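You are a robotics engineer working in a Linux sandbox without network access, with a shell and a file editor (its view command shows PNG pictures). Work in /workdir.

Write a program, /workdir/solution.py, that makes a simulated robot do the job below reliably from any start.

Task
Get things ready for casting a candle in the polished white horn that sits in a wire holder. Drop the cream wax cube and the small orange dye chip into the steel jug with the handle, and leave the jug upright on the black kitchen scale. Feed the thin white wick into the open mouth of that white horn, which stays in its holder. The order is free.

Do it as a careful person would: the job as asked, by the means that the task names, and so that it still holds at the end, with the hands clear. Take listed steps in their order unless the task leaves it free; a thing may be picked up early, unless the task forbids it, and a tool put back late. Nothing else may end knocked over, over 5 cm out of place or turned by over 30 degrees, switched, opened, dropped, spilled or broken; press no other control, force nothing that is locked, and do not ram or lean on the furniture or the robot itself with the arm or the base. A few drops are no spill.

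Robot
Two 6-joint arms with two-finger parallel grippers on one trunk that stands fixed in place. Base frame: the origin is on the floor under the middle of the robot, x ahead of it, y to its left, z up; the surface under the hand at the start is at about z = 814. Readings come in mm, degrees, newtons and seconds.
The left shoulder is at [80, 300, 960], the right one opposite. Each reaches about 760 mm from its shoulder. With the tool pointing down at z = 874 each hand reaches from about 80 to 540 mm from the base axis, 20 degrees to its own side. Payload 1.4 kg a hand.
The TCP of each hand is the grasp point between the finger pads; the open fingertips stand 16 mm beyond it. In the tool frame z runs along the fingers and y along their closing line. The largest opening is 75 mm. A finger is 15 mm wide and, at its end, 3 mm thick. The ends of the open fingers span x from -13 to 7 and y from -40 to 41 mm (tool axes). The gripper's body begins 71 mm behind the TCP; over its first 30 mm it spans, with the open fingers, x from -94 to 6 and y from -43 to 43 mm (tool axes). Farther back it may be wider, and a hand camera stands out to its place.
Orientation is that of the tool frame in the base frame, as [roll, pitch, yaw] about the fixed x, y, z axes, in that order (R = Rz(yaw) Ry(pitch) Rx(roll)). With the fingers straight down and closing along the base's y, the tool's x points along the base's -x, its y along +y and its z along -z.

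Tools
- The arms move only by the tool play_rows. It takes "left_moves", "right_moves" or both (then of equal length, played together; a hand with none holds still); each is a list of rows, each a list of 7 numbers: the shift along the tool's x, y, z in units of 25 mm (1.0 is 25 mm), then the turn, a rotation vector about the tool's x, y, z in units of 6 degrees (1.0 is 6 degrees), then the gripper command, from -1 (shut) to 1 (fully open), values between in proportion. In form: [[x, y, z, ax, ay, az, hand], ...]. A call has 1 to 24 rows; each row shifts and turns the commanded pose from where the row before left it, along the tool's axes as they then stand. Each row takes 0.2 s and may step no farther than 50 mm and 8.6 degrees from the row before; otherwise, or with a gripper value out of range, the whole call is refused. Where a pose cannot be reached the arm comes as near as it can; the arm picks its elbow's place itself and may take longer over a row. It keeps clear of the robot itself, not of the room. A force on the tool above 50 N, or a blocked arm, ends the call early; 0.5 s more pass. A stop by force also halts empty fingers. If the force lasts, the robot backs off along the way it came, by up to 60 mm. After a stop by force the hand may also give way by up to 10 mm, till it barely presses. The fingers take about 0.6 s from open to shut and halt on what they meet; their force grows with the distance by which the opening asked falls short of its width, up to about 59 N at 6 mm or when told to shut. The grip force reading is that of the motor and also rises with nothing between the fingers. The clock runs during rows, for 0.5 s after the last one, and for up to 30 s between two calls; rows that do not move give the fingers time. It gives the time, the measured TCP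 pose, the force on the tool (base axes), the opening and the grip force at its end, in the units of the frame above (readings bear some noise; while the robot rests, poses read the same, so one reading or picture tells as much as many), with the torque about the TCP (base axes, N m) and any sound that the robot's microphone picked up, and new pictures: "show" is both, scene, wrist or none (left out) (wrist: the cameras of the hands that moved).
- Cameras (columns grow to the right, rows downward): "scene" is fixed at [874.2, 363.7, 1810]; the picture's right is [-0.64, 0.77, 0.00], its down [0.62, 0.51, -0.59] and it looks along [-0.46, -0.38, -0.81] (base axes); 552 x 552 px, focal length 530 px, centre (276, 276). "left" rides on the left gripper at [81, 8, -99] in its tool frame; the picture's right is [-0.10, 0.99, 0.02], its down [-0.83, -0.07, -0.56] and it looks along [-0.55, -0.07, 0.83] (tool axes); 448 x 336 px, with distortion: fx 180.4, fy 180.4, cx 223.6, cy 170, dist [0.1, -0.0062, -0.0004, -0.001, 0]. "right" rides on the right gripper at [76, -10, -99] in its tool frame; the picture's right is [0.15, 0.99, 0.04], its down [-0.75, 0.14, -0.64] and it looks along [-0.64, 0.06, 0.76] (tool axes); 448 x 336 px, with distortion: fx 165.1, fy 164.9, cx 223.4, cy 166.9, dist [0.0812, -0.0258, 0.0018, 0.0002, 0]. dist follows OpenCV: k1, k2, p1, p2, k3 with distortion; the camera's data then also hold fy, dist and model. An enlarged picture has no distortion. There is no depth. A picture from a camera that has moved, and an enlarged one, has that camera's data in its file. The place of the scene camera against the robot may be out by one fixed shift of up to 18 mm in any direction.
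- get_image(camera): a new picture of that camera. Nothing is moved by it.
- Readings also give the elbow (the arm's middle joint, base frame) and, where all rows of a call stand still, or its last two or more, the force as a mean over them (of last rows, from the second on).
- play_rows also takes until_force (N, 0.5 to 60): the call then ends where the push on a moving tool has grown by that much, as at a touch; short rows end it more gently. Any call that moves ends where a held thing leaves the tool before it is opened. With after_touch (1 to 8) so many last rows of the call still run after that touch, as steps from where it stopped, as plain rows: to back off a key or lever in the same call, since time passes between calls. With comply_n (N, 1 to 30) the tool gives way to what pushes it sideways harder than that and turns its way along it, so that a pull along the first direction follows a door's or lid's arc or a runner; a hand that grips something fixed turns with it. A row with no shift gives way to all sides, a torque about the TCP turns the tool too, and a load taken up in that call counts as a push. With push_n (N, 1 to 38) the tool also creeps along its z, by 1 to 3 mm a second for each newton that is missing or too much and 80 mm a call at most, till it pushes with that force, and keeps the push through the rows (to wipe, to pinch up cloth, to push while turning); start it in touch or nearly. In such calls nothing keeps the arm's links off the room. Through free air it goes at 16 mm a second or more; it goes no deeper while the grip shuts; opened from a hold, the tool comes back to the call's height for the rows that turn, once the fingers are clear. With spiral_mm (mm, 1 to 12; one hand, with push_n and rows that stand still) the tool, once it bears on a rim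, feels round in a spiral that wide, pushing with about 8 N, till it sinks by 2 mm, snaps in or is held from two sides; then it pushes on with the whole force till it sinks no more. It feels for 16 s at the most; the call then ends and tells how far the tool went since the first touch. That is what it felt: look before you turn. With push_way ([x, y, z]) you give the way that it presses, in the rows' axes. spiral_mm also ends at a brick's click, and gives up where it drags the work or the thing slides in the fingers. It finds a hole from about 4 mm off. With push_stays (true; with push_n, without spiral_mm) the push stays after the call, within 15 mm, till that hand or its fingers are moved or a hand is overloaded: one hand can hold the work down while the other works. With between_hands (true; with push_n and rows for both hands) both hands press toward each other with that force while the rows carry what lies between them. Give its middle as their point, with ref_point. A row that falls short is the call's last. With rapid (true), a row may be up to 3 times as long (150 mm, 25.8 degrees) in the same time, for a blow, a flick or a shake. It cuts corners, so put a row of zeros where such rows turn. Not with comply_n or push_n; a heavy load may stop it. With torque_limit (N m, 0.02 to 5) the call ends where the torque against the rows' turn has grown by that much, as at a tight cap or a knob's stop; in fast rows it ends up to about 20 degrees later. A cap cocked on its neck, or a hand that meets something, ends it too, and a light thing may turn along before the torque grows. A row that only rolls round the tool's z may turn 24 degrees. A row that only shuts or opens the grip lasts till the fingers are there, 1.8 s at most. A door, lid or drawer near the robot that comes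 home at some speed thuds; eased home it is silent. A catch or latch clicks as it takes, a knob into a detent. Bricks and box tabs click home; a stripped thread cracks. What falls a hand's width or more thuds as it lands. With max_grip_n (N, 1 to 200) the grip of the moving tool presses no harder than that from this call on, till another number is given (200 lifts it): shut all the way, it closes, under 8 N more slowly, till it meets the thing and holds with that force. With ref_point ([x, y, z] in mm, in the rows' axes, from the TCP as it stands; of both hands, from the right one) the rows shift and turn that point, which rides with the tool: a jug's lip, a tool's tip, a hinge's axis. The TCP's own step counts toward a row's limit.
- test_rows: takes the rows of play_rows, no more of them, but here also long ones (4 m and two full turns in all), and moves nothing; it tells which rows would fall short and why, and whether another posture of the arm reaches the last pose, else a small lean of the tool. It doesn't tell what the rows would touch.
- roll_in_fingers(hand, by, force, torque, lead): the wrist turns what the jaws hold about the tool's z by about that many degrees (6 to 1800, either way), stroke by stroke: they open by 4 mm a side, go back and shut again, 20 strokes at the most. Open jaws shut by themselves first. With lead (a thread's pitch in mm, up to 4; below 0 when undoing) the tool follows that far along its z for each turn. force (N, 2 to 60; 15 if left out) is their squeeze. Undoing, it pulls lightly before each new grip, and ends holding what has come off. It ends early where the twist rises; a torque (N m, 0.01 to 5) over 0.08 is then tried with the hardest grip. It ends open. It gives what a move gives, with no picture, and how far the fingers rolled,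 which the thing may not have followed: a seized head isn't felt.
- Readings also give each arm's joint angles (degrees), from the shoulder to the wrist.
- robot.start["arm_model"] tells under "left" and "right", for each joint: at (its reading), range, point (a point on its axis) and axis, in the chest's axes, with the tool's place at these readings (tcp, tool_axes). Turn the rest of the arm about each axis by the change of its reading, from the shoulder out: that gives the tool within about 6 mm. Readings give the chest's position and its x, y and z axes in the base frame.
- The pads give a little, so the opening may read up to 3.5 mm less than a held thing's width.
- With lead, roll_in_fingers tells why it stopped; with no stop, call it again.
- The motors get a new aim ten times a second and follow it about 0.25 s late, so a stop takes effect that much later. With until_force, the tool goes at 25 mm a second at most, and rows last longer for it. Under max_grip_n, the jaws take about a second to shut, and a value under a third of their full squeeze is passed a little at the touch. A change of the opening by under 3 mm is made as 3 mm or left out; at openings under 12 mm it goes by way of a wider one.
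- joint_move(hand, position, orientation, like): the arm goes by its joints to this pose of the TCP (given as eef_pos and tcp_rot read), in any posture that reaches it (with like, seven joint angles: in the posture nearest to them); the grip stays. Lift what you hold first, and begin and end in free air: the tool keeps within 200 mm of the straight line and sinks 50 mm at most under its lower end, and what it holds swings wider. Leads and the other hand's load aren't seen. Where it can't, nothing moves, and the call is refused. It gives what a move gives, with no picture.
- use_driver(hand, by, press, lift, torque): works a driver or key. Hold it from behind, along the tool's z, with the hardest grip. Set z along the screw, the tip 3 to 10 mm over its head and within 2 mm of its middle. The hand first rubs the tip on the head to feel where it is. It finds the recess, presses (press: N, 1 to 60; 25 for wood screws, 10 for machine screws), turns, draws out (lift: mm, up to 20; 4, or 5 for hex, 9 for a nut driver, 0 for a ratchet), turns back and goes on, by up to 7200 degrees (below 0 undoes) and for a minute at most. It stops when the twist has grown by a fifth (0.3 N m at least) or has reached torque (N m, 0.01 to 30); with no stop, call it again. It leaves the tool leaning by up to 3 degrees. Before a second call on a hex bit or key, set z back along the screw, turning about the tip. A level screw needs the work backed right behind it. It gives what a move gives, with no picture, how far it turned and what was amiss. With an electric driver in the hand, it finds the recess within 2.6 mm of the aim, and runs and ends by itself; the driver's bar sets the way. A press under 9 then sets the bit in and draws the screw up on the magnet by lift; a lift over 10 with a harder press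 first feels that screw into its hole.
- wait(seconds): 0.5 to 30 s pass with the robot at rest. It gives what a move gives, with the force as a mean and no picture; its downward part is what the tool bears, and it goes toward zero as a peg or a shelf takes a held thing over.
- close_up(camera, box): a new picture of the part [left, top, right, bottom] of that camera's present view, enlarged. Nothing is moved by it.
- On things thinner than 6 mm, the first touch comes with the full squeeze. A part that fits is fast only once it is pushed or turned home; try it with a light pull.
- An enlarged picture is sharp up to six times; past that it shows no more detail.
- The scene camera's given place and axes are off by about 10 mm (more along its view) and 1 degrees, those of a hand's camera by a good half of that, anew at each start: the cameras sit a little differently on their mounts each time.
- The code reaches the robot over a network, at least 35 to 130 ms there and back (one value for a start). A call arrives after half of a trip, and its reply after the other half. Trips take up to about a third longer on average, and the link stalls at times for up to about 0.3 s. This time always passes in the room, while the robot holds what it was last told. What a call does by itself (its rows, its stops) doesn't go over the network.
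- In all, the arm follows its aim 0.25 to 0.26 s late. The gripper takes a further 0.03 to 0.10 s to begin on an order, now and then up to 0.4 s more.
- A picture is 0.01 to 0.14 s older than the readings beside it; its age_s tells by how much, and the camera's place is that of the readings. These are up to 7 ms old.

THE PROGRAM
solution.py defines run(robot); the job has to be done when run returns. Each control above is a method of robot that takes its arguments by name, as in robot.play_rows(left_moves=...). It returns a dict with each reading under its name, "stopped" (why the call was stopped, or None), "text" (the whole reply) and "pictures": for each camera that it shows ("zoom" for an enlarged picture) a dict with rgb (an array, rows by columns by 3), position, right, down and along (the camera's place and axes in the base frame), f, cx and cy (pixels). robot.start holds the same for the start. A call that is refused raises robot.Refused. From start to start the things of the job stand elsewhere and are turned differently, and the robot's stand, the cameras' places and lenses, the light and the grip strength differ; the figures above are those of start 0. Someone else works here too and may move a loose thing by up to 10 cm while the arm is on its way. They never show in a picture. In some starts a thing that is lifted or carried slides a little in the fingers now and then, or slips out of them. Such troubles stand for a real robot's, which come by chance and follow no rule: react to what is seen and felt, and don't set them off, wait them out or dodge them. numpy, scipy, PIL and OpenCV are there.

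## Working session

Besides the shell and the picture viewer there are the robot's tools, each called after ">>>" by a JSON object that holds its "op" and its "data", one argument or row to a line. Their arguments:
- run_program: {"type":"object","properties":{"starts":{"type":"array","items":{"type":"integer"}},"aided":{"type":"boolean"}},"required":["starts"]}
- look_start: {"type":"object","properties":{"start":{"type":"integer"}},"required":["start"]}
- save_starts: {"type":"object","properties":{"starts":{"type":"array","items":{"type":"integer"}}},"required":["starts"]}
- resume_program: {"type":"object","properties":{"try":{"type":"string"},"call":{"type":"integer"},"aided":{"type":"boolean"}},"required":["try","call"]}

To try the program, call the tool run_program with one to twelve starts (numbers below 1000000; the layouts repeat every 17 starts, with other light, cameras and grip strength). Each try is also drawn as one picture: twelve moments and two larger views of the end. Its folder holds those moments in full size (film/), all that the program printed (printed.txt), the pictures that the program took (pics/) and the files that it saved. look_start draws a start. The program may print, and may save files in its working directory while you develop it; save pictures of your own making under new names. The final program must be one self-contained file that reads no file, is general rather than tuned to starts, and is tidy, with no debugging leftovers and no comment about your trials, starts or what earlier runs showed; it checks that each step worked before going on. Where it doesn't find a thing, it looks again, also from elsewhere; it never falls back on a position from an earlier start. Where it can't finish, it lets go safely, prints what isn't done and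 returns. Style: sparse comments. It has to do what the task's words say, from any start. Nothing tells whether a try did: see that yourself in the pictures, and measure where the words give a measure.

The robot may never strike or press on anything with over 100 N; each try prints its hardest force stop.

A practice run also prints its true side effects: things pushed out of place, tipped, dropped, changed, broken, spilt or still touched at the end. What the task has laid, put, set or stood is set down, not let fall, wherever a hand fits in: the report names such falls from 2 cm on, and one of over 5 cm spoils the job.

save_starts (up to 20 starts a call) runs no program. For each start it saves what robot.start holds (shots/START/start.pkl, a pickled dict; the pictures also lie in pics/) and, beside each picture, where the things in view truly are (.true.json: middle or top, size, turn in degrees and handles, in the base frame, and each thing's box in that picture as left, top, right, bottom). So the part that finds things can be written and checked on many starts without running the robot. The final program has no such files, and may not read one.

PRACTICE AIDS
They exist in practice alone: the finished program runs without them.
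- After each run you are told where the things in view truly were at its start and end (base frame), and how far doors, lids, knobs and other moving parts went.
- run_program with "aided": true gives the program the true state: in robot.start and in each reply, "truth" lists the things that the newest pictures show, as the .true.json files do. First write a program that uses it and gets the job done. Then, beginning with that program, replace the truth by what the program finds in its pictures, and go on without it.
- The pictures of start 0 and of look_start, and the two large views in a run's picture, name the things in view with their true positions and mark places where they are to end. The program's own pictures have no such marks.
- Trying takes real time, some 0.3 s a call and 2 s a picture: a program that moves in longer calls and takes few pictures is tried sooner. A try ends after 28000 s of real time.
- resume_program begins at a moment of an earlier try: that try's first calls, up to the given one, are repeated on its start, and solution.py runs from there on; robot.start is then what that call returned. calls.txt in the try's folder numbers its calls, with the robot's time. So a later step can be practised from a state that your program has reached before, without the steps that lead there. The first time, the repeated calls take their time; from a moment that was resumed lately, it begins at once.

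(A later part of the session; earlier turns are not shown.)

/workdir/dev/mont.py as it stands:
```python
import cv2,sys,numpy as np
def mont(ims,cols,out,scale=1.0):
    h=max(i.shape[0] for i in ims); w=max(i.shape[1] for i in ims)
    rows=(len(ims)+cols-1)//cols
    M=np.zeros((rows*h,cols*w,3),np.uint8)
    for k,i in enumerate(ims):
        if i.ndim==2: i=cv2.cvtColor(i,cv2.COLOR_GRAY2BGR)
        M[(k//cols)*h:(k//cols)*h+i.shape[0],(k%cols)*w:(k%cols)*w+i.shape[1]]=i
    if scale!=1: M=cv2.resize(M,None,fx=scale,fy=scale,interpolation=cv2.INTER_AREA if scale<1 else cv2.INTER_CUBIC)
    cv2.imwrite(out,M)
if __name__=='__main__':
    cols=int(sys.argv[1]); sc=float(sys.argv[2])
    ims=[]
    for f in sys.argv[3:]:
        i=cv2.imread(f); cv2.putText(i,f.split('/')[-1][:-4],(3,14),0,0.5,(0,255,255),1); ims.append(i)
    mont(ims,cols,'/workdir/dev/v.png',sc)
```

View /workdir/dev/v.png

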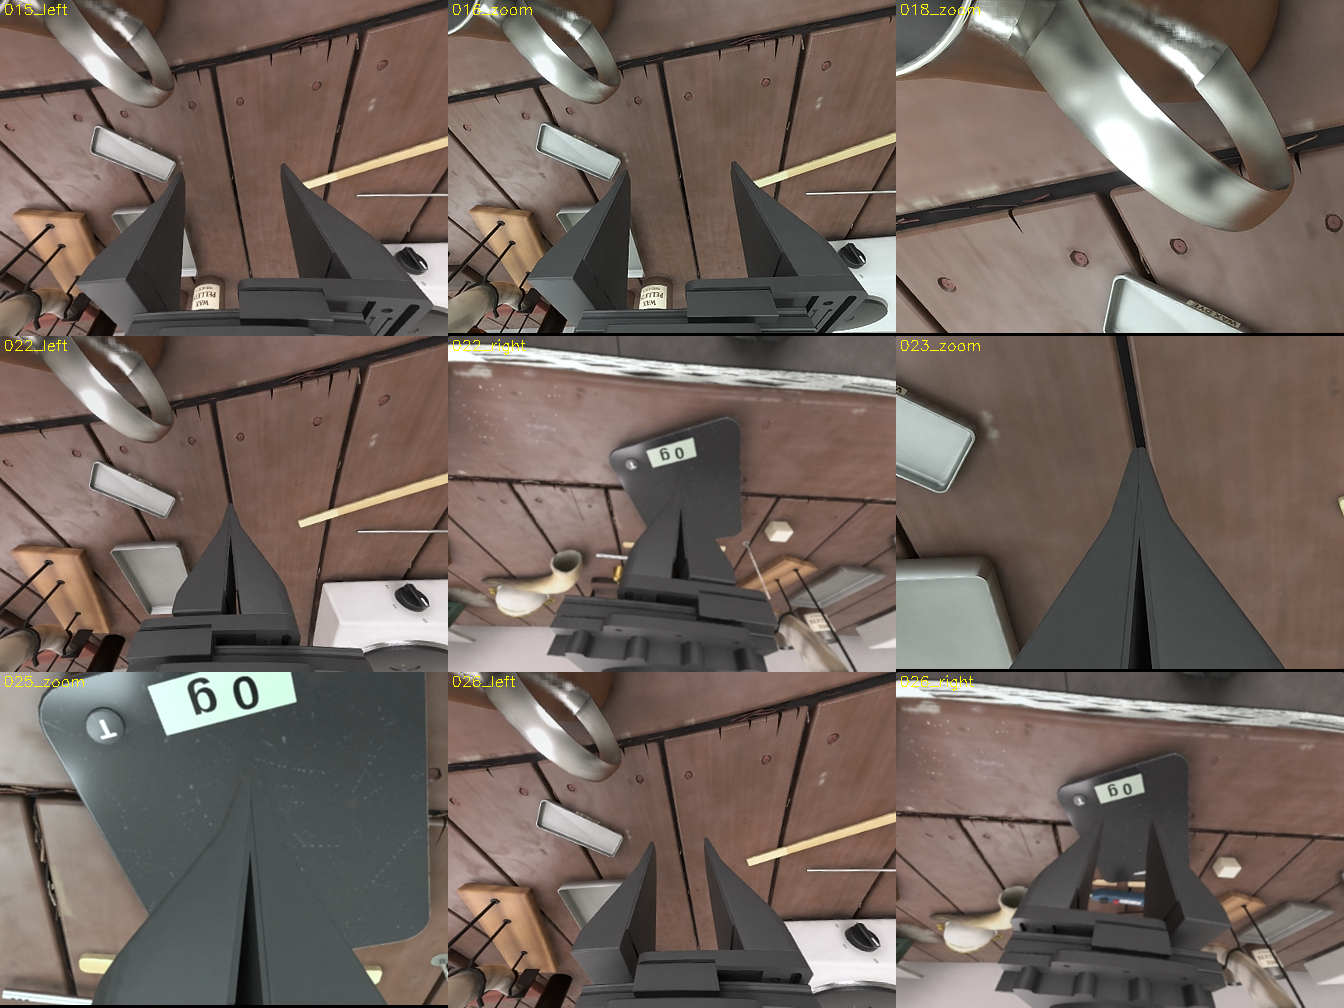

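```bash
cd /workdir && df -h . | tail -1 && mkdir -p src && cat > src/a_kin.py <<'E'
import cv2
import numpy as np
from scipy import ndimage
from scipy.optimize import least_squares, minimize
from scipy.spatial.transform import Rotation

HANDS = ("left", "right")
SIDE = {"left": 1.0, "right": -1.0}
OTHER = {"left": "right", "right": "left"}
UP = np.array([0.0, 0.0, 1.0])


# ---------------------------------------------------------------- geometry

def turn(axis, degrees):
    c, s = np.cos(np.radians(degrees)), np.sin(np.radians(degrees))
    i, j = (axis + 1) % 3, (axis + 2) % 3
    R = np.eye(3)
    R[i, i], R[i, j], R[j, i], R[j, j] = c, -s, s, c
    return R


def frame(R, p):
    T = np.eye(4)
    T[:3, :3], T[:3, 3] = R, p
    return T


def inverse(T):
    return frame(T[:3, :3].T, -T[:3, :3].T @ T[:3, 3])


def apply(T, points):
    return np.asarray(points, float) @ T[:3, :3].T + T[:3, 3]


def from_twist(v):
    """Frame from a shift (mm) and a rotation vector (degrees)."""
    return frame(cv2.Rodrigues(np.radians(np.asarray(v[3:], float)))[0], v[:3])


def to_twist(T):
    return np.r_[T[:3, 3], Rotation.from_matrix(T[:3, :3]).as_rotvec(degrees=True)]


def shifted(T, by):
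    return frame(T[:3, :3], T[:3, 3] + by)


def norm(v):
    return np.linalg.norm(v, axis=-1)


def unit(v):
    return v / np.maximum(norm(v), 1e-9)[..., None]


def wrap(degrees, period=360.0):
    return (degrees + period / 2) % period - period / 2


def heading(v):
    return float(np.degrees(np.arctan2(v[1], v[0])))


def level(degrees):
    a = np.radians(degrees)
    return np.stack([np.cos(a), np.sin(a), np.zeros_like(a)], -1)


def tool_axes(yaw, tilt, lean=0.0):
    """Fingers down, swung up by tilt toward the heading yaw; lean tips the closing line."""
    return turn(2, yaw) @ turn(0, lean) @ turn(1, 180.0 - tilt)


# ---------------------------------------------------------------- the arms

UPPER_ARM, FOREARM, FOREARM_BEND, WRIST = 264.0, 252.3, 13.76, 74.0
WRIST_TO_TCP = np.array([44.0, 0.0, 166.3])
JOINT_LOW = np.array([-140.0, -85.0, 16.0, -86.0, -85.0, -116.0])
JOINT_HIGH = np.array([140.0, 115.0, 172.0, 86.0, 85.0, 116.0])


def arm_root(hand):
    return np.array([60.0, 300.0 * SIDE[hand], 960.0])


def joints_of(reply, hand):
    a, s = reply[hand + "_joint angles"], SIDE[hand]
    return np.array([-s * a[0], a[1], a[3], a[4], -s * (a[5] - 90.0), -s * a[6]])


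def arm_chain(hand, q):
    """Shoulder, elbow and both wrist points, and the tool's frame."""
    R = turn(2, q[0])
    shoulder = arm_root(hand) + 20.0 * R[:, 0]
    elbow = shoulder + UPPER_ARM * (R @ turn(1, q[1]))[:, 2]
    wrist = elbow + FOREARM * (R @ turn(1, q[1] + q[2] - FOREARM_BEND))[:, 2]
    R = R @ turn(1, q[1] + q[2] + q[3])
    knuckle = wrist + WRIST * R[:, 2]
    R = R @ turn(0, q[4]) @ turn(2, q[5])
    return np.array([shoulder, elbow, wrist, knuckle]), frame(R, knuckle + R @ WRIST_TO_TCP)


def forward(hand, q):
    return arm_chain(hand, q)[1]


def solve_arm(hand, T, margin=0.0):
    """Joint angles that give the tool's frame T, or None."""
    knuckle = T[:3, 3] - T[:3, :3] @ WRIST_TO_TCP - arm_root(hand)
    swing = heading(knuckle)
    M = turn(2, -swing) @ T[:3, :3]
    pitch = np.degrees(np.arctan2(M[0, 2], M[2, 2])) % 360.0
    side = np.degrees(np.arcsin(np.clip(-M[1, 2], -1, 1)))
    roll = np.degrees(np.arctan2(M[1, 0], M[1, 1]))
    out = np.hypot(*knuckle[:2]) - 20.0 - WRIST * np.sin(np.radians(pitch))
    up = knuckle[2] - WRIST * np.cos(np.radians(pitch))
    c = (out ** 2 + up ** 2 - UPPER_ARM ** 2 - FOREARM ** 2) / (2 * UPPER_ARM * FOREARM)
    if abs(c) > 1:
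        return None
    bend = np.arccos(c)
    lift = np.degrees(np.arctan2(out, up) - np.arctan2(FOREARM * np.sin(bend), UPPER_ARM + FOREARM * c))
    elbow = np.degrees(bend) + FOREARM_BEND
    q = np.array([swing, lift, elbow, pitch - lift - elbow, side, roll])
    return q if np.all(q >= JOINT_LOW + margin) and np.all(q <= JOINT_HIGH - margin) else None
E
cat > dev/t1.py <<'E'
exec(open('/workdir/src/a_kin.py').read())
import pickle
for s in range(4):
    d=pickle.load(open(f'/workdir/shots/{s}/start.pkl','rb'))
    for h in HANDS:
        T=forward(h,joints_of(d,h)); Tm=frame(Rotation.from_euler('xyz',d[h+'_tcp_rot'],degrees=True).as_matrix(),d[h+'_eef_pos'])
        print(np.round(to_twist(inverse(T)@Tm),2), np.round(solve_arm(h,T)-joints_of(d,h),3))
for z in [790,820,850,900,930,960,1000,1050,1100,1150,1200]:
    o=[]
    for tilt in [0,10,20,30,40,50,60,70,80,90]:
        rs=[r for r in range(100,850,5) if solve_arm('left',frame(tool_axes(0,tilt),[60+r,300,z])) is not None]
        o.append(f'{tilt}:{min(rs)}-{max(rs)}' if rs else f'{tilt}:-------')
    print(z,' '.join(o))
for s in range(20):
    d=pickle.load(open(f'/workdir/shots/{s}/start.pkl','rb'))
    o=''
    for h in HANDS:
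        p=d['pictures'][h];Tm=frame(Rotation.from_euler('xyz',d[h+'_tcp_rot'],degrees=True).as_matrix(),d[h+'_eef_pos'])
        C=inverse(Tm)@frame(np.array([p['right'],p['down'],p['along']]).T,p['position'])
        o+=f"{np.round(C[:3,3])} {np.round(C[:3,2],2)} {p['f']} {p['dist'][:2]} {p['model']} | "
    print(o)
E
python3 dev/t1.py
```

```text
/dev/vda        252G  1.4G   80G   2% /
[ 0.07  0.17 -0.24 -0.    0.   -0.  ] [-0. -0.  0. -0.  0. -0.]
[ 0.01  0.29 -0.06  0.   -0.   -0.1 ] [ 0.  0.  0. -0.  0.  0.]
[ 0.34  0.15  0.1   0.    0.1  -0.  ] [ 0. -0.  0.  0.  0.  0.]
[ 0.15  0.09  0.09 -0.    0.    0.  ] [-0. -0. -0.  0.  0. -0.]
[ 0.2  -0.55 -0.3  -0.01 -0.   -0.  ] [ 0. -0.  0.  0. -0.  0.]
[ 0.07  0.36 -0.09 -0.   -0.    0.  ] [ 0. -0. -0.  0.  0.  0.]
[ 0.03  0.24 -0.22 -0.1  -0.   -0.  ] [-0. -0. -0.  0.  0. -0.]
[ 0.01 -0.13 -0.07 -0.    0.    0.  ] [ 0. -0.  0. -0.  0.  0.]
790 0:100-485 10:100-525 20:130-570 30:180-610 40:230-655 50:275-690 60:305-720 70:390-740 80:490-755 90:580-760
820 0:100-480 10:100-520 20:100-565 30:145-610 40:210-650 50:265-685 60:305-720 70:340-745 80:465-760 90:560-765
850 0:100-470 10:100-515 20:100-560 30:100-600 40:120-645 50:240-685 60:295-720 70:330-745 80:425-760 90:540-770
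900 0:100-445 10:100-500 20:100-540 30:100-585 40:100-630 50:145-675 60:185-710 70:310-740 80:345-760 90:480-775
930 0:100-425 10:100-485 20:100-530 30:100-575 40:100-620 50:130-665 60:175-705 70:265-735 80:335-760 90:410-775
960 0:100-395 10:100-465 20:100-515 30:100-560 40:100-610 50:105-655 60:160-695 70:200-730 80:300-755 90:350-770
1000 0:110-335 10:100-425 20:100-490 30:100-540 40:100-590 50:100-635 60:125-680 70:180-720 80:220-745 90:315-765
1050 0:------- 10:170-340 20:115-445 30:100-505 40:100-555 50:100-610 60:125-655 70:145-700 80:190-730 90:225-755
1100 0:------- 10:------- 20:215-345 30:135-455 40:100-515 50:100-570 60:125-625 70:145-670 80:160-710 90:195-740
1150 0:------- 10:------- 20:------- 30:245-345 40:145-460 50:100-525 60:125-585 70:145-640 80:160-685 90:170-720
1200 0:------- 10:------- 20:------- 30:------- 40:260-350 50:145-460 60:125-530 70:145-595 80:160-650 90:170-690
[ 80.   8. -99.] [-0.55 -0.07  0.83] 180.4 [ 0.1    -0.0062] radial | [ 75. -10. -99.] [-0.64  0.06  0.77] 165.1 [ 0.0812 -0.0258] radial | 
[  82.    7. -100.] [-0.57 -0.03  0.82] 178.9 [ 0.0885 -0.0259] radial | [  86.   -6. -104.] [-0.56  0.11  0.82] 192.8 [ 0.0618 -0.0257] radial | 
[ 84.   6. -98.] [-0.57  0.01  0.82] 174.6 [ 0.1   -0.019] radial | [  85.   -6. -103.] [-0.59  0.04  0.81] 163.4 [ 0.1    -0.0278] radial | 
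[  79.    3. -103.] [-0.66 -0.13  0.74] 150.9 [ 0.0916 -0.0225] radial | [  78.   -5. -103.] [-0.57  0.08  0.81] 165.3 [ 0.1    -0.0225] radial | 
[  82.   13. -100.] [-0.63  0.    0.77] 179.4 [ 0.0972 -0.0281] radial | [  81.   -6. -101.] [-0.54  0.12  0.83] 186.6 [ 0.1    -0.0256] radial | 
[  81.    3. -104.] [-0.6 -0.   0.8] 146.1 [ 0.1    -0.0136] radial | [  84.  -11. -102.] [-0.57  0.08  0.82] 189.8 [ 0.0885 -0.0376] radial | 
[  82.    6. -102.] [-0.6  -0.05  0.8 ] 157.3 [ 0.0695 -0.0026] radial | [  79.   -2. -100.] [-0.63  0.1   0.77] 168.8 [ 0.1    -0.0307] radial | 
[  84.    3. -101.] [-0.59 -0.03  0.8 ] 195.5 [ 0.0727 -0.0357] radial | [  77.   -3. -102.] [-0.63  0.12  0.77] 183.2 [ 0.1    -0.0043] radial | 
[  76.   10. -100.] [-0.66 -0.01  0.75] 180.2 [ 0.1    -0.0084] radial | [  78.   -9. -102.] [-0.57 -0.01  0.82] 167.3 [ 0.1   -0.025] radial | 
[  87.    7. -102.] [-0.65 -0.02  0.76] 166.5 [0.0651 0.0011] radial | [  81.   -4. -101.] [-0.57  0.03  0.82] 185.6 [ 0.0762 -0.0074] radial | 
[  87.    3. -104.] [-0.66 -0.07  0.75] 185.8 [ 0.0594 -0.0092] radial | [  78.  -11. -103.] [-0.54  0.01  0.84] 178.4 [ 0.0766 -0.0297] radial | 
[  78.   11. -104.] [-0.63 -0.01  0.78] 143.2 [ 0.1    -0.0093] radial | [  82.  -14. -101.] [-0.57  0.07  0.82] 165.6 [ 0.1    -0.0197] radial | 
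[  79.   11. -104.] [-0.62 -0.12  0.77] 194.9 [ 0.083  -0.0187] radial | [  79.   -8. -104.] [-0.66  0.12  0.74] 157.3 [ 0.0639 -0.0183] radial | 
[  81.   13. -104.] [-0.6  -0.12  0.79] 155.6 [0.0773 0.009 ] radial | [  82.   -9. -105.] [-0.63 -0.01  0.78] 176.5 [ 0.1    -0.0295] radial | 
[  84.    5. -101.] [-0.54 -0.03  0.84] 187.8 [ 0.1    -0.0303] radial | [  84.   -9. -104.] [-0.65  0.11  0.76] 191.9 [ 0.0752 -0.0121] radial | 
[  87.   13. -104.] [-0.59 -0.04  0.81] 155.2 [ 0.0892 -0.0224] radial | [  79.   -8. -102.] [-0.55  0.01  0.84] 168.0 [ 0.07   -0.0105] radial | 
[  84.    6. -100.] [-0.64 -0.08  0.76] 174.1 [0.0522 0.0017] radial | [  85.  -12. -102.] [-0.57  0.07  0.82] 188.7 [ 0.0719 -0.0064] radial | 
[  87.    3. -103.] [-0.66 -0.1   0.74] 175.8 [ 0.0787 -0.0091] radial | [ 77. -11. -99.] [-0.66  0.04  0.75] 171.0 [ 0.0729 -0.0135] radial | 
[  87.    4. -102.] [-0.6  -0.06  0.8 ] 151.9 [ 0.0592 -0.0081] radial | [ 80.  -4. -99.] [-0.57  0.11  0.82] 166.1 [ 0.0694 -0.0151] radial | 
[  87.    4. -104.] [-0.65 -0.06  0.75] 185.7 [ 0.1    -0.0232] radial | [  84.   -6. -101.] [-0.59  0.08  0.8 ] 174.1 [ 0.1    -0.0371] radial | 
```

```bash
cd /workdir && cat > dev/collect1.py <<'E'

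import pickle, time

def pose_of(reply, hand):
    return frame(Rotation.from_euler("xyz", reply[hand + "_tcp_rot"], degrees=True).as_matrix(), reply[hand + "_eef_pos"])

class Rig:
    def __init__(s, robot):
        s.robot=robot; s.now=robot.start
        s.aim={h:pose_of(s.now,h) for h in HANDS}; s.grip={h:1.0 for h in HANDS}; s.log=[]
    def go(s, goals, **kw):
        n=1;Q={}
        for h,T in goals.items():
            q0=solve_arm(h,s.aim[h],-5); q1=solve_arm(h,T)
            Q[h]=(q0,q1)
            P=[forward(h,q0+(q1-q0)*t) for t in np.linspace(0,1,11)]
            d=np.array([to_twist(inverse(a)@b) for a,b in zip(P,P[1:])])
            n=max(n,int(np.ceil(max(norm(d[:,:3]).max()*10/35,norm(d[:,3:]).max()*10/7))))
        rows={}
        for h,(q0,q1) in Q.items():
            P=[forward(h,q0+(q1-q0)*t) for t in np.linspace(0,1,n+1)]
            rows[h]=[[*map(float,to_twist(inverse(a)@b)/[25,25,25,6,6,6]),s.grip[h]] for a,b in zip(P,P[1:])]+[[0,0,0,0,0,0,s.grip[h]]]
            s.aim[h]=P[-1]
        for i in range(0,n+1,24):
            s.now=s.robot.play_rows(**{h+'_moves':r[i:i+24] for h,r in rows.items()},**kw)
            if s.now['stopped'] or 'reach' in s.now['text']: print(s.now['text'])
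        print(s.now['time_s'],[np.round(np.r_[pose_of(s.now,h)[:3,3]-s.aim[h][:3,3],to_twist(inverse(s.aim[h])@pose_of(s.now,h))[3:]],1).tolist() for h in goals],[s.now[h+'_ft_force'] for h in goals])
    def snap(s,cam,box=None,tag=''):
        r=s.robot.close_up(camera=cam,box=box) if box else s.robot.get_image(camera=cam)
        p=dict(r['pictures']['zoom' if box else cam]); p.update(cam=cam,box=box,tag=tag,truth=r.get('truth'),now={k:v for k,v in s.now.items() if k not in('pictures','truth')})
        s.log.append(p)

def perch(hand,swing,tilt,r,z,yaw=0,lean=0):
    return frame(tool_axes(swing+yaw,tilt,lean),(arm_root(hand)+r*level(swing))*[1,1,0]+z*UP)

def run(robot):
    g=Rig(robot)
    t0=time.time()
    try:
        g.go({h:frame(tool_axes(0,4),g.aim[h][:3,3]+[0,0,45]) for h in HANDS})
        g.go({h:frame(tool_axes(0,15),g.aim[h][:3,3]+[0,0,80]) for h in HANDS})
        for a,b in [(20,60),(-20,20),(-60,-20)]:
            g.go({'left':perch('left',a,30,300,1130),'right':perch('right',b,30,300,1130)})
            for h in HANDS:
                g.snap(h,tag='survey')
                g.snap(h,[0,10,230,182],tag='surveyL'); g.snap(h,[218,10,448,182],tag='surveyR')
            g.snap('scene')
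        rng=np.random.default_rng(1)
        for k in range(16):
            base=-25+50*k/15
            goals={}
            for h in HANDS:
                while True:
                    T=perch(h,base-SIDE[h]*25+rng.uniform(-5,5),rng.uniform(8,45),rng.uniform(300,480),rng.uniform(1020,1100),rng.uniform(-35,35),rng.uniform(-15,15))
                    if solve_arm(h,T,2) is not None: break
                goals[h]=T
                g.grip[h]=[1,-1,0,1][k%4]
            g.go(goals)
            for h in HANDS: g.snap(h,tag='cal')
        print('real',time.time()-t0)
    finally:
        pickle.dump(g.log,open('log.pkl','wb'))
E
cat src/a_kin.py dev/collect1.py > solution.py
```

```text
(no output)
```

>>> {"op": "run_program", "data": {
  "starts": [0,5,9],
  "aided": true
}}

```text
start 0: the program ran to its end; ended at 48 s after 74 calls; force stops 0; side effects: none; picture: runs/003_start0/film.png
truly, at the start (base frame, mm): wax cube middle [528.0, -94.0, 827.0], turned 95.0 degrees; big wax jug middle [381.0, 222.0, 877.0], turned 32.0 degrees; dye chip middle [354.0, 27.0, 819.0], turned -167.0 degrees; kitchen scale pan top [498.0, -264.0, 832.0], turned -66.0 degrees; tabbed wick middle [586.0, -122.0, 866.0], turned -102.0 degrees; polished horn middle [755.0, -25.0, 953.0], turned -14.0 degrees; kitchen scale tare button middle [429.0, -352.0, 833.0], slid to -0.0 (shut 0.0, open 2.0); kitchen scale middle [482.0, -271.0, 823.0], turned -66.0 degrees; dye tray middle [527.0, 173.0, 818.0], turned -126.0 degrees; stirring stick middle [565.0, 486.0, 817.0], turned -68.0 degrees; slotted wick bar middle [623.0, -326.0, 817.0], turned -87.0 degrees; slotted wick bar middle [613.0, -207.0, 817.0], turned -82.0 degrees; lighter button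 middle [661.0, -301.0, 837.0], slid to -0.0 (shut 0.0, open 6.0); lighter safety slide middle [663.0, -274.0, 836.0], slid to -0.0 (shut 0.0, open 6.0); long lighter middle [661.0, -316.0, 824.0], turned -93.0 degrees; wax tray middle [723.0, 156.0, 823.0], turned -91.0 degrees
truly, at the end (base frame, mm): wax cube middle [528.0, -94.0, 827.0], turned 95.0 degrees; big wax jug middle [381.0, 222.0, 877.0], turned 32.0 degrees; dye chip middle [354.0, 27.0, 819.0], turned -167.0 degrees; kitchen scale pan top [498.0, -264.0, 832.0], turned -66.0 degrees; tabbed wick middle [586.0, -122.0, 866.0], turned -102.0 degrees; polished horn middle [755.0, -25.0, 953.0], turned -14.0 degrees; dye tray middle [527.0, 173.0, 818.0], turned -126.0 degrees; stirring stick middle [565.0, 486.0, 817.0], turned -68.0 degrees; kitchen scale middle [482.0, -271.0, 823.0], turned -66.0 degrees; kitchen scale tare button middle [429.0, -352.0, 833.0], slid to -0.0 (shut 0.0, open 2.0); wax tray middle [723.0, 156.0, 823.0], turned -91.0 degrees; slotted wick bar middle [613.0, -207.0, 817.0], turned -82.0 degrees
truly, parts that move: kitchen scale tare button slides from 0 (shut) to 2 (open) mm: -0 at the start, -0 to -0 on the way, -0 at the end; lighter button slides from 0 (shut) to 6 (open) mm: -0 at the start, -0 to -0 on the way, -0 at the end; lighter safety slide slides from 0 (shut) to 6 (open) mm: -0 at the start, -0 to -0 on the way, -0 at the end; right hot plate heat dial turns from 210 (shut) to 0 (open) degrees: 210 at the start, 210 to 210 on the way, 210 at the end
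1.2 [[-3.1, 0.8, -7.4, 0.1, 1.2, -0.1], [-2.5, 0.3, -5.2, 0.2, 0.7, -0.0]] [[-8.0, 0.5, -3.5], [-0.7, 0.1, -1.9]]
2.6 [[0.1, -0.9, -6.0, -0.0, 0.9, -0.0], [0.1, -0.3, -5.2, 0.1, 0.9, 0.2]] [[-1.7, -0.2, -2.2], [1.4, 0.8, -0.4]]
5.6 [[2.1, 0.7, 0.3, 0.0, 0.1, 0.1], [1.9, 3.6, -5.5, -0.2, 0.5, 0.2]] [[1.0, -0.7, -0.3], [0.3, 0.3, -2.4]]
8.2 [[2.4, -0.7, -0.1, 0.2, 0.2, 0.1], [-0.7, 0.3, 2.1, 0.2, 0.1, -0.1]] [[3.0, -0.1, 3.4], [-4.8, -0.4, -7.0]]
10.8 [[1.9, -0.2, -2.0, 0.1, 0.2, 0.2], [-1.9, 1.2, 0.2, 0.2, 0.1, -0.1]] [[-0.1, -0.7, 0.0], [0.2, 0.4, 0.2]]
13.6 [[-0.4, -1.2, 0.0, -0.1, 0.4, -0.5], [-2.9, 0.7, 1.9, 0.1, 0.2, 0.4]] [[-0.2, -0.1, -0.5], [-2.5, -0.1, -2.1]]
15.9 [[-2.7, 2.0, -1.0, -0.4, -0.1, -0.1], [0.7, -0.5, -2.4, 0.1, 0.7, -0.4]] [[-3.0, 1.7, -2.4], [3.6, -0.3, 1.1]]
18.3 [[-0.7, 1.5, -1.8, 0.2, 0.1, 0.1], [-1.6, 4.2, 1.0, -0.7, -0.1, 0.0]] [[-2.1, 4.3, -2.0], [-3.5, 0.3, -3.0]]
20.9 [[-1.4, 1.2, 1.2, -0.4, -0.3, -0.5], [-1.5, -0.8, 1.1, 0.6, -0.1, 0.0]] [[-5.4, 2.7, -4.5], [-4.7, -1.1, -3.3]]
23.7 [[-1.2, -1.9, -2.8, 0.1, 0.8, 0.4], [2.6, 1.0, -2.4, -0.3, 0.1, -0.2]] [[2.7, -2.0, 2.7], [5.0, 0.3, 2.4]]
25.6 [[-0.7, -0.7, 0.2, -0.2, -0.1, -0.5], [-1.0, -3.1, -6.5, -0.2, 0.8, -0.0]] [[-3.0, 2.2, -3.7], [4.7, 1.2, 1.7]]
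27.4 [[0.1, -2.6, 1.7, -0.1, -0.4, -0.3], [0.2, -1.6, -4.1, 0.2, 0.4, -0.5]] [[-1.6, 1.0, 0.6], [4.5, 2.6, 2.9]]
29.1 [[1.6, 3.4, -1.2, -0.4, -0.1, 0.3], [-0.1, 1.6, 1.6, 0.1, -0.4, -0.2]] [[-2.5, 2.8, -3.3], [-0.3, 0.8, 0.8]]
30.9 [[2.3, 0.1, -1.5, -0.4, 0.5, -0.3], [1.8, 0.6, -3.0, -0.4, 0.5, 0.0]] [[2.4, -0.6, 0.9], [2.4, 2.1, 2.9]]
32.9 [[-0.9, 1.6, 1.8, 0.1, -0.5, -0.3], [-2.0, -0.5, -0.9, 0.5, -0.3, -0.5]] [[-3.4, 1.8, -3.6], [-3.9, -0.8, -4.2]]
35.1 [[2.2, 0.3, -2.3, 0.4, 0.7, 0.1], [-0.2, 1.5, -1.7, -0.3, 0.2, 0.5]] [[4.3, -1.4, 1.9], [3.1, 1.6, 2.6]]
37.5 [[1.1, -2.2, 0.1, 0.2, -0.2, 0.3], [2.6, 2.4, 1.7, -0.3, -0.5, -0.2]] [[-3.0, 0.3, -2.4], [2.6, 0.8, 2.3]]
39.2 [[-4.1, -1.4, -0.2, -0.4, 0.5, -0.2], [-4.3, -0.4, -0.3, 0.2, 0.5, 0.1]] [[-3.5, -1.0, -2.4], [-4.4, -2.8, -4.2]]
41.6 [[1.1, 0.3, -5.5, 0.0, 0.7, -0.4], [-1.5, -0.7, -0.1, 0.5, -0.3, -0.3]] [[-3.2, -1.2, -4.9], [-1.1, -0.6, -1.8]]
44.5 [[-0.9, -2.3, -1.1, -0.0, 0.4, 0.3], [0.2, 1.6, -2.3, -0.2, 0.7, -0.4]] [[-2.4, -0.4, -0.3], [0.6, -0.6, -0.8]]
47.7 [[2.6, -0.2, -2.9, -0.1, 0.1, 0.0], [-1.8, -0.5, 0.3, -0.3, -0.1, 0.3]] [[2.7, 0.4, 2.3], [1.2, -0.3, 1.1]]
real 68.94452691078186

start 5: the program ran to its end; ended at 48 s after 74 calls; force stops 0; side effects: none; picture: runs/003_start5/film.png
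truly, at the start (base frame, mm): wax cube middle [407.0, 34.0, 790.0], turned -170.0 degrees; big wax jug middle [357.0, 267.0, 839.0], turned -151.0 degrees; dye chip middle [443.0, 209.0, 782.0], turned -175.0 degrees; kitchen scale pan top [483.0, -78.0, 794.0], turned -84.0 degrees; tabbed wick middle [584.0, 18.0, 827.0], turned -82.0 degrees; polished horn middle [742.0, 103.0, 911.0], turned 22.0 degrees; dye tray middle [523.0, 279.0, 781.0], turned -25.0 degrees; cow horn middle [423.0, -505.0, 795.0], turned -97.0 degrees; kitchen scale tare button middle [393.0, -138.0, 795.0], slid to -0.0 (shut 0.0, open 2.0); wax tray middle [693.0, 331.0, 786.0], turned -83.0 degrees; slotted wick bar middle [583.0, -225.0, 780.0], turned -114.0 degrees; funnel middle [401.0, 501.0, 835.0], turned -108.0 degrees; kitchen scale middle [467.0, -80.0, 786.0], turned -84.0 degrees; stirring stick middle [521.0, 595.0, 780.0], turned -86.0 degrees; oak horn stand middle [738.0, 101.0, 868.0], turned 22.0 degrees; lighter button middle [658.0, -117.0, 800.0], slid to -0.0 (shut 0.0, open 6.0)
truly, at the end (base frame, mm): wax cube middle [407.0, 34.0, 790.0], turned -170.0 degrees; big wax jug middle [357.0, 267.0, 839.0], turned -151.0 degrees; dye chip middle [443.0, 209.0, 782.0], turned -175.0 degrees; kitchen scale pan top [483.0, -78.0, 794.0], turned -84.0 degrees; tabbed wick middle [584.0, 18.0, 827.0], turned -82.0 degrees; polished horn middle [742.0, 103.0, 911.0], turned 22.0 degrees; dye tray middle [523.0, 279.0, 781.0], turned -25.0 degrees; funnel middle [401.0, 501.0, 835.0], turned -108.0 degrees; kitchen scale tare button middle [393.0, -138.0, 795.0], slid to -0.0 (shut 0.0, open 2.0); kitchen scale middle [467.0, -80.0, 786.0], turned -84.0 degrees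; wax tray middle [693.0, 331.0, 786.0], turned -83.0 degrees; stirring stick middle [521.0, 595.0, 780.0], turned -86.0 degrees; slotted wick bar middle [611.0, -55.0, 780.0], turned -80.0 degrees
truly, parts that move: kitchen scale tare button slides from 0 (shut) to 2 (open) mm: -0 at the start, -0 to -0 on the way, -0 at the end; lighter button slides from 0 (shut) to 6 (open) mm: -0 at the start, -0 to -0 on the way, -0 at the end; lighter safety slide slides from 0 (shut) to 6 (open) mm: -0 at the start, -0 to -0 on the way, -0 at the end
1.3 [[-0.4, 0.1, -5.6, 0.3, 0.8, 0.1], [-1.2, 0.4, -3.5, 0.2, 0.7, -0.0]] [[-1.1, -0.6, -0.7], [6.4, 0.9, 0.6]]
2.8 [[0.4, 1.0, -4.3, -0.1, 0.8, 0.1], [-2.4, 0.3, -3.9, 0.2, 0.5, 0.1]] [[1.3, -0.3, -0.1], [-3.6, 1.3, -3.8]]
5.8 [[3.7, 1.6, 0.4, -0.2, -0.0, 0.4], [0.4, 4.3, -2.1, -0.3, 0.3, -0.1]] [[2.4, 0.3, 1.8], [0.8, 1.4, -0.4]]
8.4 [[-0.0, -2.7, -0.7, 0.1, 0.6, -0.4], [2.3, -1.3, -4.1, 0.2, 0.6, 0.2]] [[0.3, 0.1, -0.7], [-0.5, -1.1, -3.0]]
11.0 [[-1.6, -3.8, 1.0, 0.2, 0.3, -0.4], [-1.1, -2.4, 0.1, 0.5, -0.1, 0.3]] [[0.8, -0.9, 2.5], [-3.1, 1.9, -3.5]]
13.8 [[0.4, -0.8, -2.3, -0.4, 0.7, -0.1], [-1.5, 1.6, 1.4, 0.3, -0.3, 0.4]] [[1.9, -2.4, 3.5], [1.5, -0.5, 2.0]]
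16.1 [[-0.3, 0.0, 0.3, -0.4, -0.2, 0.0], [-0.2, 0.2, -4.0, 0.1, 0.7, -0.2]] [[-3.3, 1.0, -2.1], [3.2, 0.4, 1.8]]
18.5 [[-1.2, 2.3, 0.2, 0.3, -0.2, 0.0], [-2.2, 3.0, 0.6, -0.7, -0.3, 0.2]] [[-2.3, 2.1, -2.4], [-4.2, -0.8, -3.8]]
21.1 [[-1.1, -1.2, 3.8, -0.6, -0.5, 0.0], [-0.6, -2.1, 1.5, 0.4, -0.5, 0.2]] [[-1.6, 0.6, -0.7], [-4.6, -0.4, -2.9]]
23.8 [[0.0, -2.0, -3.5, 0.0, 0.9, 0.7], [1.9, 0.5, -3.8, -0.5, 0.4, -0.5]] [[3.6, -2.3, 1.2], [7.2, 0.7, 2.1]]
25.8 [[1.4, 1.6, -4.6, -0.4, 0.4, -0.7], [-2.3, 0.2, -3.4, -0.3, 0.3, 0.3]] [[1.8, -1.3, 1.1], [1.1, 0.5, 0.7]]
27.5 [[2.2, -1.2, 2.2, -0.4, -1.2, -0.4], [0.7, 0.9, -4.8, 0.1, 0.8, -0.7]] [[-0.3, -1.3, 0.9], [4.2, 2.3, 1.7]]
29.3 [[0.1, 0.8, 0.4, -0.4, -0.2, -0.0], [-1.4, 1.2, 0.4, 0.2, -0.5, 0.0]] [[-2.7, 2.6, -1.9], [-4.1, -1.3, -3.2]]
31.1 [[-0.7, 0.7, -0.6, -0.4, 0.9, -0.4], [0.5, 1.0, -2.4, -0.3, 0.7, 0.1]] [[3.1, -1.9, 2.5], [5.3, 3.0, 4.3]]
33.0 [[-1.0, 0.7, 0.6, 0.2, -0.4, -0.6], [-0.3, -0.5, 0.0, 0.1, -0.1, -0.7]] [[-4.1, 1.3, -3.9], [-3.9, -0.3, -3.4]]
35.2 [[0.5, -0.6, -3.4, 0.5, 1.0, 0.1], [1.0, 0.4, -3.8, -0.4, 0.9, 0.8]] [[6.5, -1.4, 3.7], [1.1, 0.4, -0.3]]
37.5 [[3.3, -1.6, -0.4, 0.1, 0.0, 0.5], [2.7, 0.8, 1.8, -0.6, -0.4, -0.4]] [[2.3, -1.9, 0.4], [3.0, 1.9, 2.1]]
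39.3 [[-5.0, 1.0, -0.6, -0.4, 0.5, -0.2], [-0.8, -1.9, -2.4, 0.4, 0.6, 0.3]] [[-4.6, -0.9, -3.3], [-4.0, -1.3, -3.4]]
41.7 [[2.6, 0.4, -5.9, -0.4, 0.9, -0.5], [0.4, -1.9, -0.4, 0.4, -0.4, -0.4]] [[0.4, -0.2, -2.0], [-3.9, -1.3, -3.7]]
44.6 [[-1.8, -1.4, 0.4, 0.3, 0.1, 0.5], [-0.3, 0.5, -1.5, -0.3, 0.4, -0.3]] [[-0.6, -0.5, 0.5], [3.7, 1.2, 2.7]]
47.8 [[2.4, 0.2, -2.2, -0.3, 0.5, -0.3], [-1.3, -1.0, 0.3, -0.4, -0.4, 0.8]] [[2.6, 0.0, 0.9], [-1.4, -3.6, -2.9]]
real 85.87623238563538

start 9: the program ran to its end; ended at 51 s after 74 calls; force stops 0; side effects: none; picture: runs/003_start9/film.png
truly, at the start (base frame, mm): wax cube middle [529.0, -270.0, 798.0], turned -150.0 degrees; big wax jug middle [653.0, -99.0, 847.0], turned 60.0 degrees; dye chip middle [534.0, -218.0, 791.0], turned 137.0 degrees; kitchen scale pan top [452.0, -434.0, 803.0], turned -112.0 degrees; tabbed wick middle [607.0, -405.0, 836.0], turned -130.0 degrees; polished horn middle [793.0, -470.0, 920.0], turned -22.0 degrees; kitchen scale middle [437.0, -428.0, 795.0], turned -112.0 degrees; kitchen scale tare button middle [344.0, -445.0, 804.0], slid to -0.0 (shut 0.0, open 2.0); slotted wick bar middle [581.0, -472.0, 789.0], turned -127.0 degrees; oil bottle cap middle [682.0, -315.0, 919.0], turned -168.0 degrees; linseed oil bottle middle [682.0, -315.0, 855.0], turned -168.0 degrees; slotted wick bar middle [507.0, -561.0, 789.0], turned -132.0 degrees; lighter safety slide middle [585.0, -528.0, 807.0], slid to -0.0 (shut 0.0, open 6.0); long lighter middle [559.0, -559.0, 796.0], turned -130.0 degrees; lighter button middle [568.0, -548.0, 809.0], slid to -0.0 (shut 0.0, open 6.0); candle snuffer middle [626.0, -582.0, 803.0], turned -137.0 degrees
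truly, at the end (base frame, mm): wax cube middle [529.0, -270.0, 798.0], turned -150.0 degrees; big wax jug middle [653.0, -99.0, 847.0], turned 60.0 degrees; dye chip middle [534.0, -218.0, 791.0], turned 137.0 degrees; kitchen scale pan top [452.0, -434.0, 803.0], turned -112.0 degrees; tabbed wick middle [607.0, -405.0, 836.0], turned -130.0 degrees; polished horn middle [793.0, -470.0, 920.0], turned -22.0 degrees
truly, parts that move: kitchen scale tare button slides from 0 (shut) to 2 (open) mm: -0 at the start, -0 to -0 on the way, -0 at the end; lighter safety slide slides from 0 (shut) to 6 (open) mm: -0 at the start, -0 to -0 on the way, -0 at the end; lighter button slides from 0 (shut) to 6 (open) mm: -0 at the start, -0 to -0 on the way, -0 at the end
1.2 [[-1.1, -0.0, -4.4, -0.1, 0.8, 0.4], [-0.8, 0.3, -5.4, 0.1, 0.9, -0.3]] [[1.2, -0.7, -0.5], [1.7, 1.5, 0.1]]
2.6 [[0.0, -0.3, -4.6, -0.1, 0.6, 0.1], [0.3, 0.4, -4.7, -0.0, 0.8, -0.1]] [[-0.2, 0.4, -1.9], [0.4, 0.2, -1.3]]
5.7 [[2.4, -0.3, -2.4, -0.2, 0.3, 0.1], [1.6, 1.7, -4.5, 0.0, 0.5, 0.1]] [[1.1, -0.5, 0.2], [1.7, -1.2, -3.2]]
8.7 [[0.1, -0.6, -2.0, 0.2, 0.4, 0.2], [0.8, 0.7, -2.5, 0.3, 0.4, -0.1]] [[1.6, -0.1, 0.3], [1.1, 1.1, -0.8]]
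11.6 [[-0.2, 0.6, -0.1, 0.2, -0.0, -0.1], [-0.8, 0.4, -1.2, 0.0, 0.3, 0.1]] [[-1.4, 2.8, -3.6], [1.0, 0.5, 0.8]]
14.8 [[-0.4, 0.4, 0.1, -0.1, 0.6, -0.5], [-0.8, -1.2, 1.5, 0.4, -0.1, 0.4]] [[2.0, -1.8, 2.9], [2.7, 0.0, 1.7]]
17.3 [[-1.3, 0.6, -0.9, -0.3, 0.0, -0.2], [0.1, -1.2, -3.1, 0.0, 0.8, -0.2]] [[-3.0, -0.1, -1.7], [3.2, -0.1, 0.8]]
19.8 [[-0.3, 1.5, 0.3, 0.3, -0.2, 0.0], [-1.1, 2.9, 0.4, -0.6, 0.0, 0.1]] [[-2.6, 4.6, -3.2], [-4.8, 1.0, -3.5]]
22.5 [[-1.1, 0.2, 1.2, -0.4, 0.1, -0.2], [-0.2, -2.6, 1.2, 0.6, -0.4, 0.6]] [[-4.7, 2.2, -4.4], [-0.8, -1.1, 0.2]]
25.4 [[0.1, -2.1, -2.5, 0.3, 0.5, 0.5], [2.5, -0.0, -3.1, -0.3, -0.1, -0.2]] [[3.3, -3.3, 1.6], [4.9, -0.5, 2.5]]
27.5 [[1.2, 1.5, -1.3, -0.2, 0.1, -0.5], [-2.3, -1.8, -2.1, -0.2, 0.5, 0.4]] [[-3.5, 4.7, -5.9], [-4.1, -3.2, -2.7]]
29.4 [[1.8, -2.1, 4.7, -0.4, -1.2, -0.3], [0.9, 0.4, -3.4, -0.0, 0.8, -0.5]] [[-0.6, -1.2, 1.8], [4.1, 2.6, 3.2]]
31.3 [[0.2, 2.5, 0.3, -0.5, -0.2, 0.1], [-1.5, 1.0, 0.4, 0.2, -0.1, -0.1]] [[-3.5, 2.6, -3.6], [-5.2, -0.1, -3.7]]
33.2 [[0.7, -1.2, -1.0, 0.1, 0.6, -0.3], [1.3, -1.7, -1.8, -0.4, 0.3, 0.3]] [[3.2, -1.4, 3.1], [2.9, 0.3, 2.2]]
35.3 [[-0.7, 0.3, -0.1, 0.3, -0.2, -0.6], [-0.6, 0.1, -0.7, -0.0, -0.2, -0.6]] [[-3.2, 1.0, -3.5], [-3.0, -0.8, -2.7]]
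37.6 [[1.1, 0.3, -2.5, 0.4, 0.6, 0.3], [0.6, -0.4, -3.1, -0.5, 0.6, 0.5]] [[3.4, -0.1, 2.3], [3.3, 1.3, 1.4]]
40.1 [[2.8, -0.6, -0.5, 0.1, -0.1, 0.4], [3.0, 2.2, -0.0, -0.1, -0.4, -0.1]] [[1.3, -2.0, 0.4], [2.7, 0.7, 0.8]]
42.0 [[-4.4, -1.0, -2.0, -0.2, 0.5, -0.1], [-2.9, -0.4, -1.4, 0.1, 0.4, 0.2]] [[-3.9, 0.1, -2.6], [0.5, 0.3, 0.0]]
44.5 [[1.8, -1.4, -6.5, 0.1, 0.8, -0.4], [-0.7, -0.5, -0.2, 0.4, -0.1, -0.4]] [[0.8, 0.0, -1.3], [-1.9, -0.4, -1.6]]
47.6 [[-3.8, -2.7, -1.7, -0.0, 0.9, 0.6], [1.0, -0.1, -2.0, -0.4, 0.7, -0.1]] [[-4.7, -0.8, -3.0], [0.4, 1.7, 1.9]]
50.9 [[3.6, -0.4, -2.2, -0.3, 0.3, -0.2], [-0.8, -1.5, 0.4, -0.5, -0.1, 0.4]] [[5.2, 1.2, 2.9], [-1.8, -3.4, -3.3]]
real 89.0518651008606
```

```bash
cd /workdir && cat > dev/t2.py <<'E'
import pickle,cv2,sys
sys.path.insert(0,'/workdir/dev')
from mont import mont
L=pickle.load(open('/workdir/runs/003_start5/log.pkl','rb'))
ims=[p['rgb'][::-1,::-1,::-1].copy() for p in L if p['tag']=='survey']
ims+=[p['rgb'][::-1,::-1,::-1].copy() for p in L[7:18] if p['tag'] in('surveyL','surveyR')]
mont(ims,4,'/workdir/dev/v.png')
print(L[8]['truth'][:2]); print({t['name'] for p in L for t in p['truth']})
E
python3 dev/t2.py
```

```text
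[{'name': 'wax cube', 'centre': [407.0, 34.0, 790.0], 'size': [28.0, 28.0, 24.0], 'yaw': -170.0, 'tilt': 0, 'foot_top_z': [778.0, 802.0]}, {'name': 'big wax jug', 'centre': [357.0, 267.0, 839.0], 'size': [139.0, 95.0, 122.0], 'yaw': -151.0, 'tilt': 0, 'foot_top_z': [778.0, 899.0], 'handles': [[298.0, 234.0, 855.0]]}]
{'candle snuffer', 'slotted wick bar', 'lighter safety slide', 'horn candle', 'dye tray', 'dye chip', 'wax cube', 'oak horn stand', 'big wax jug', 'polished horn', 'kitchen scale', 'long lighter', 'cow horn', 'wax tray', 'funnel', 'tabbed wick', 'kitchen scale pan', 'kitchen scale tare button', 'lighter button', 'stirring stick'}
```

View /workdir/dev/v.png

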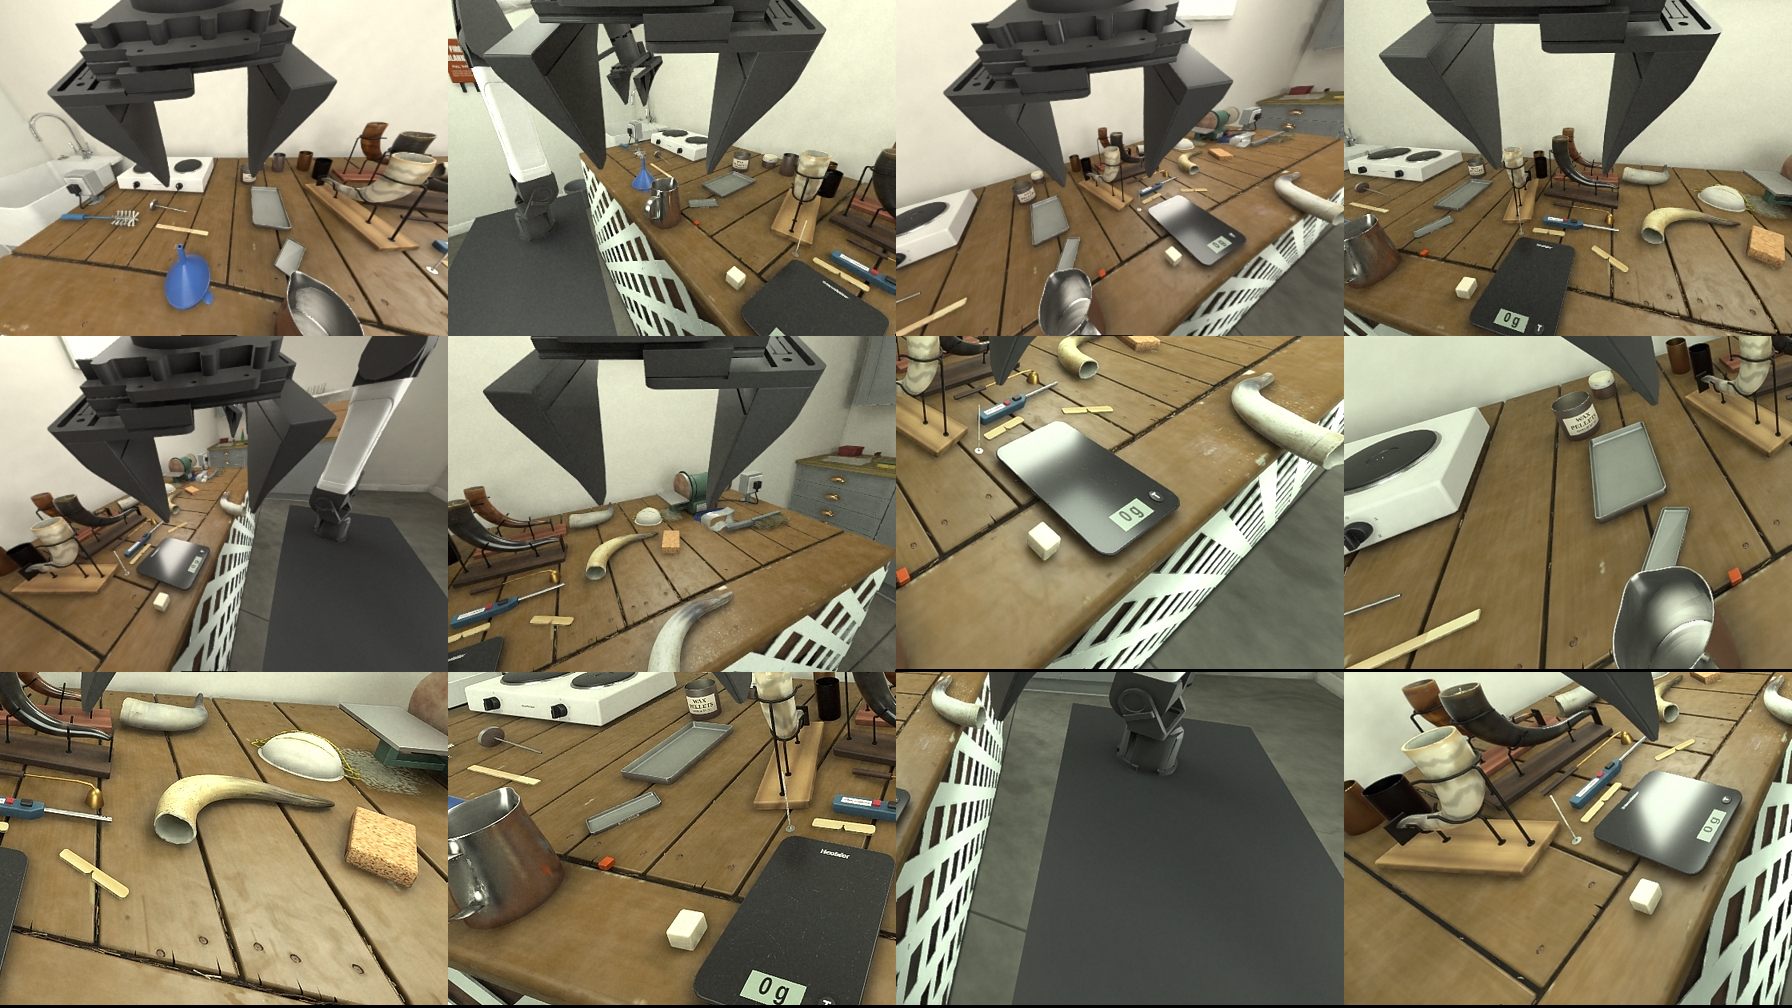

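```bash
cd /workdir && cat > dev/t3.py <<'E'
exec(open('/workdir/src/a_kin.py').read())
import pickle,sys,itertools
np.set_printoptions(precision=2,suppress=True,linewidth=200)
def pose_of(reply, hand):
    return frame(Rotation.from_euler("xyz", reply[hand + "_tcp_rot"], degrees=True).as_matrix(), reply[hand + "_eef_pos"])
def proj(p,T,X):
    c=apply(inverse(T),X); x=c[:,0]/c[:,2]; y=c[:,1]/c[:,2]
    k1,k2,p1,p2,k3=p.get('dist',[0]*5); r=x*x+y*y; g=1+k1*r+k2*r*r
    return np.c_[p['f']*(x*g+2*p1*x*y+p2*(r+2*x*x))+p['cx'],p.get('fy',p['f'])*(y*g+p1*(r+2*y*y)+2*p2*x*y)+p['cy']]
def camT(p): return frame(np.array([p['right'],p['down'],p['along']]).T,p['position'])
def torques(h,q):
    pts,T=arm_chain(h,q)
    R=turn(2,q[0]);R4=R@turn(1,q[1]+q[2]+q[3])
    axes=[R[:,2],R[:,1],R[:,1],R[:,1],R4[:,0],T[:3,2]]
    org=[arm_root(h),pts[0],pts[1],pts[2],pts[3],pts[3]]
    ms=[(1,(pts[0]+pts[1])/2,1.2),(2,(pts[1]+pts[2])/2,0.9),(3,(pts[2]+pts[3])/2,0.5),(5,pts[3]+T[:3,2]*60,1.0)]
    return np.array([sum(axes[j]@np.cross(c-org[j],[0,0,-9.81*m])/1000 for k,c,m in ms if k>=j) for j in range(6)])
for run in sys.argv[1:]:
  L=pickle.load(open(f'/workdir/runs/{run}/log.pkl','rb'))
  for h in HANDS:
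    obs=[]
    for p in L:
        if p['cam']!=h or p['box']: continue
        o=[]
        for t in p['truth']:
            if t['name'] in('wax cube','dye chip','slotted wick bar','dye tray') and 'box' in t:
                b=np.array(t['box'])
                if b[0]<=0 or b[1]<=0 or b[2]>=448 or b[3]>=336: continue
                X=np.array(list(itertools.product([-.5,.5],repeat=3)))*t['size']@turn(2,t['yaw']).T+t['centre']
                o.append((X,(b[:2]+b[2:])/2))
        q=joints_of(p['now'],h)
        if o: obs.append((p,q,torques(h,q),inverse(forward(h,q))@camT(p),o))
    print(run,h,len(obs),[t for t in L[0]['truth'][:1]])
E
python3 dev/t3.py 003_start0
```

```text
003_start0 left 0 [{'name': 'wax cube', 'centre': [528.0, -94.0, 827.0], 'size': [29.0, 29.0, 25.0], 'yaw': 95.0, 'tilt': 0, 'foot_top_z': [814.0, 839.0]}]
003_start0 right 0 [{'name': 'wax cube', 'centre': [528.0, -94.0, 827.0], 'size': [29.0, 29.0, 25.0], 'yaw': 95.0, 'tilt': 0, 'foot_top_z': [814.0, 839.0]}]
```

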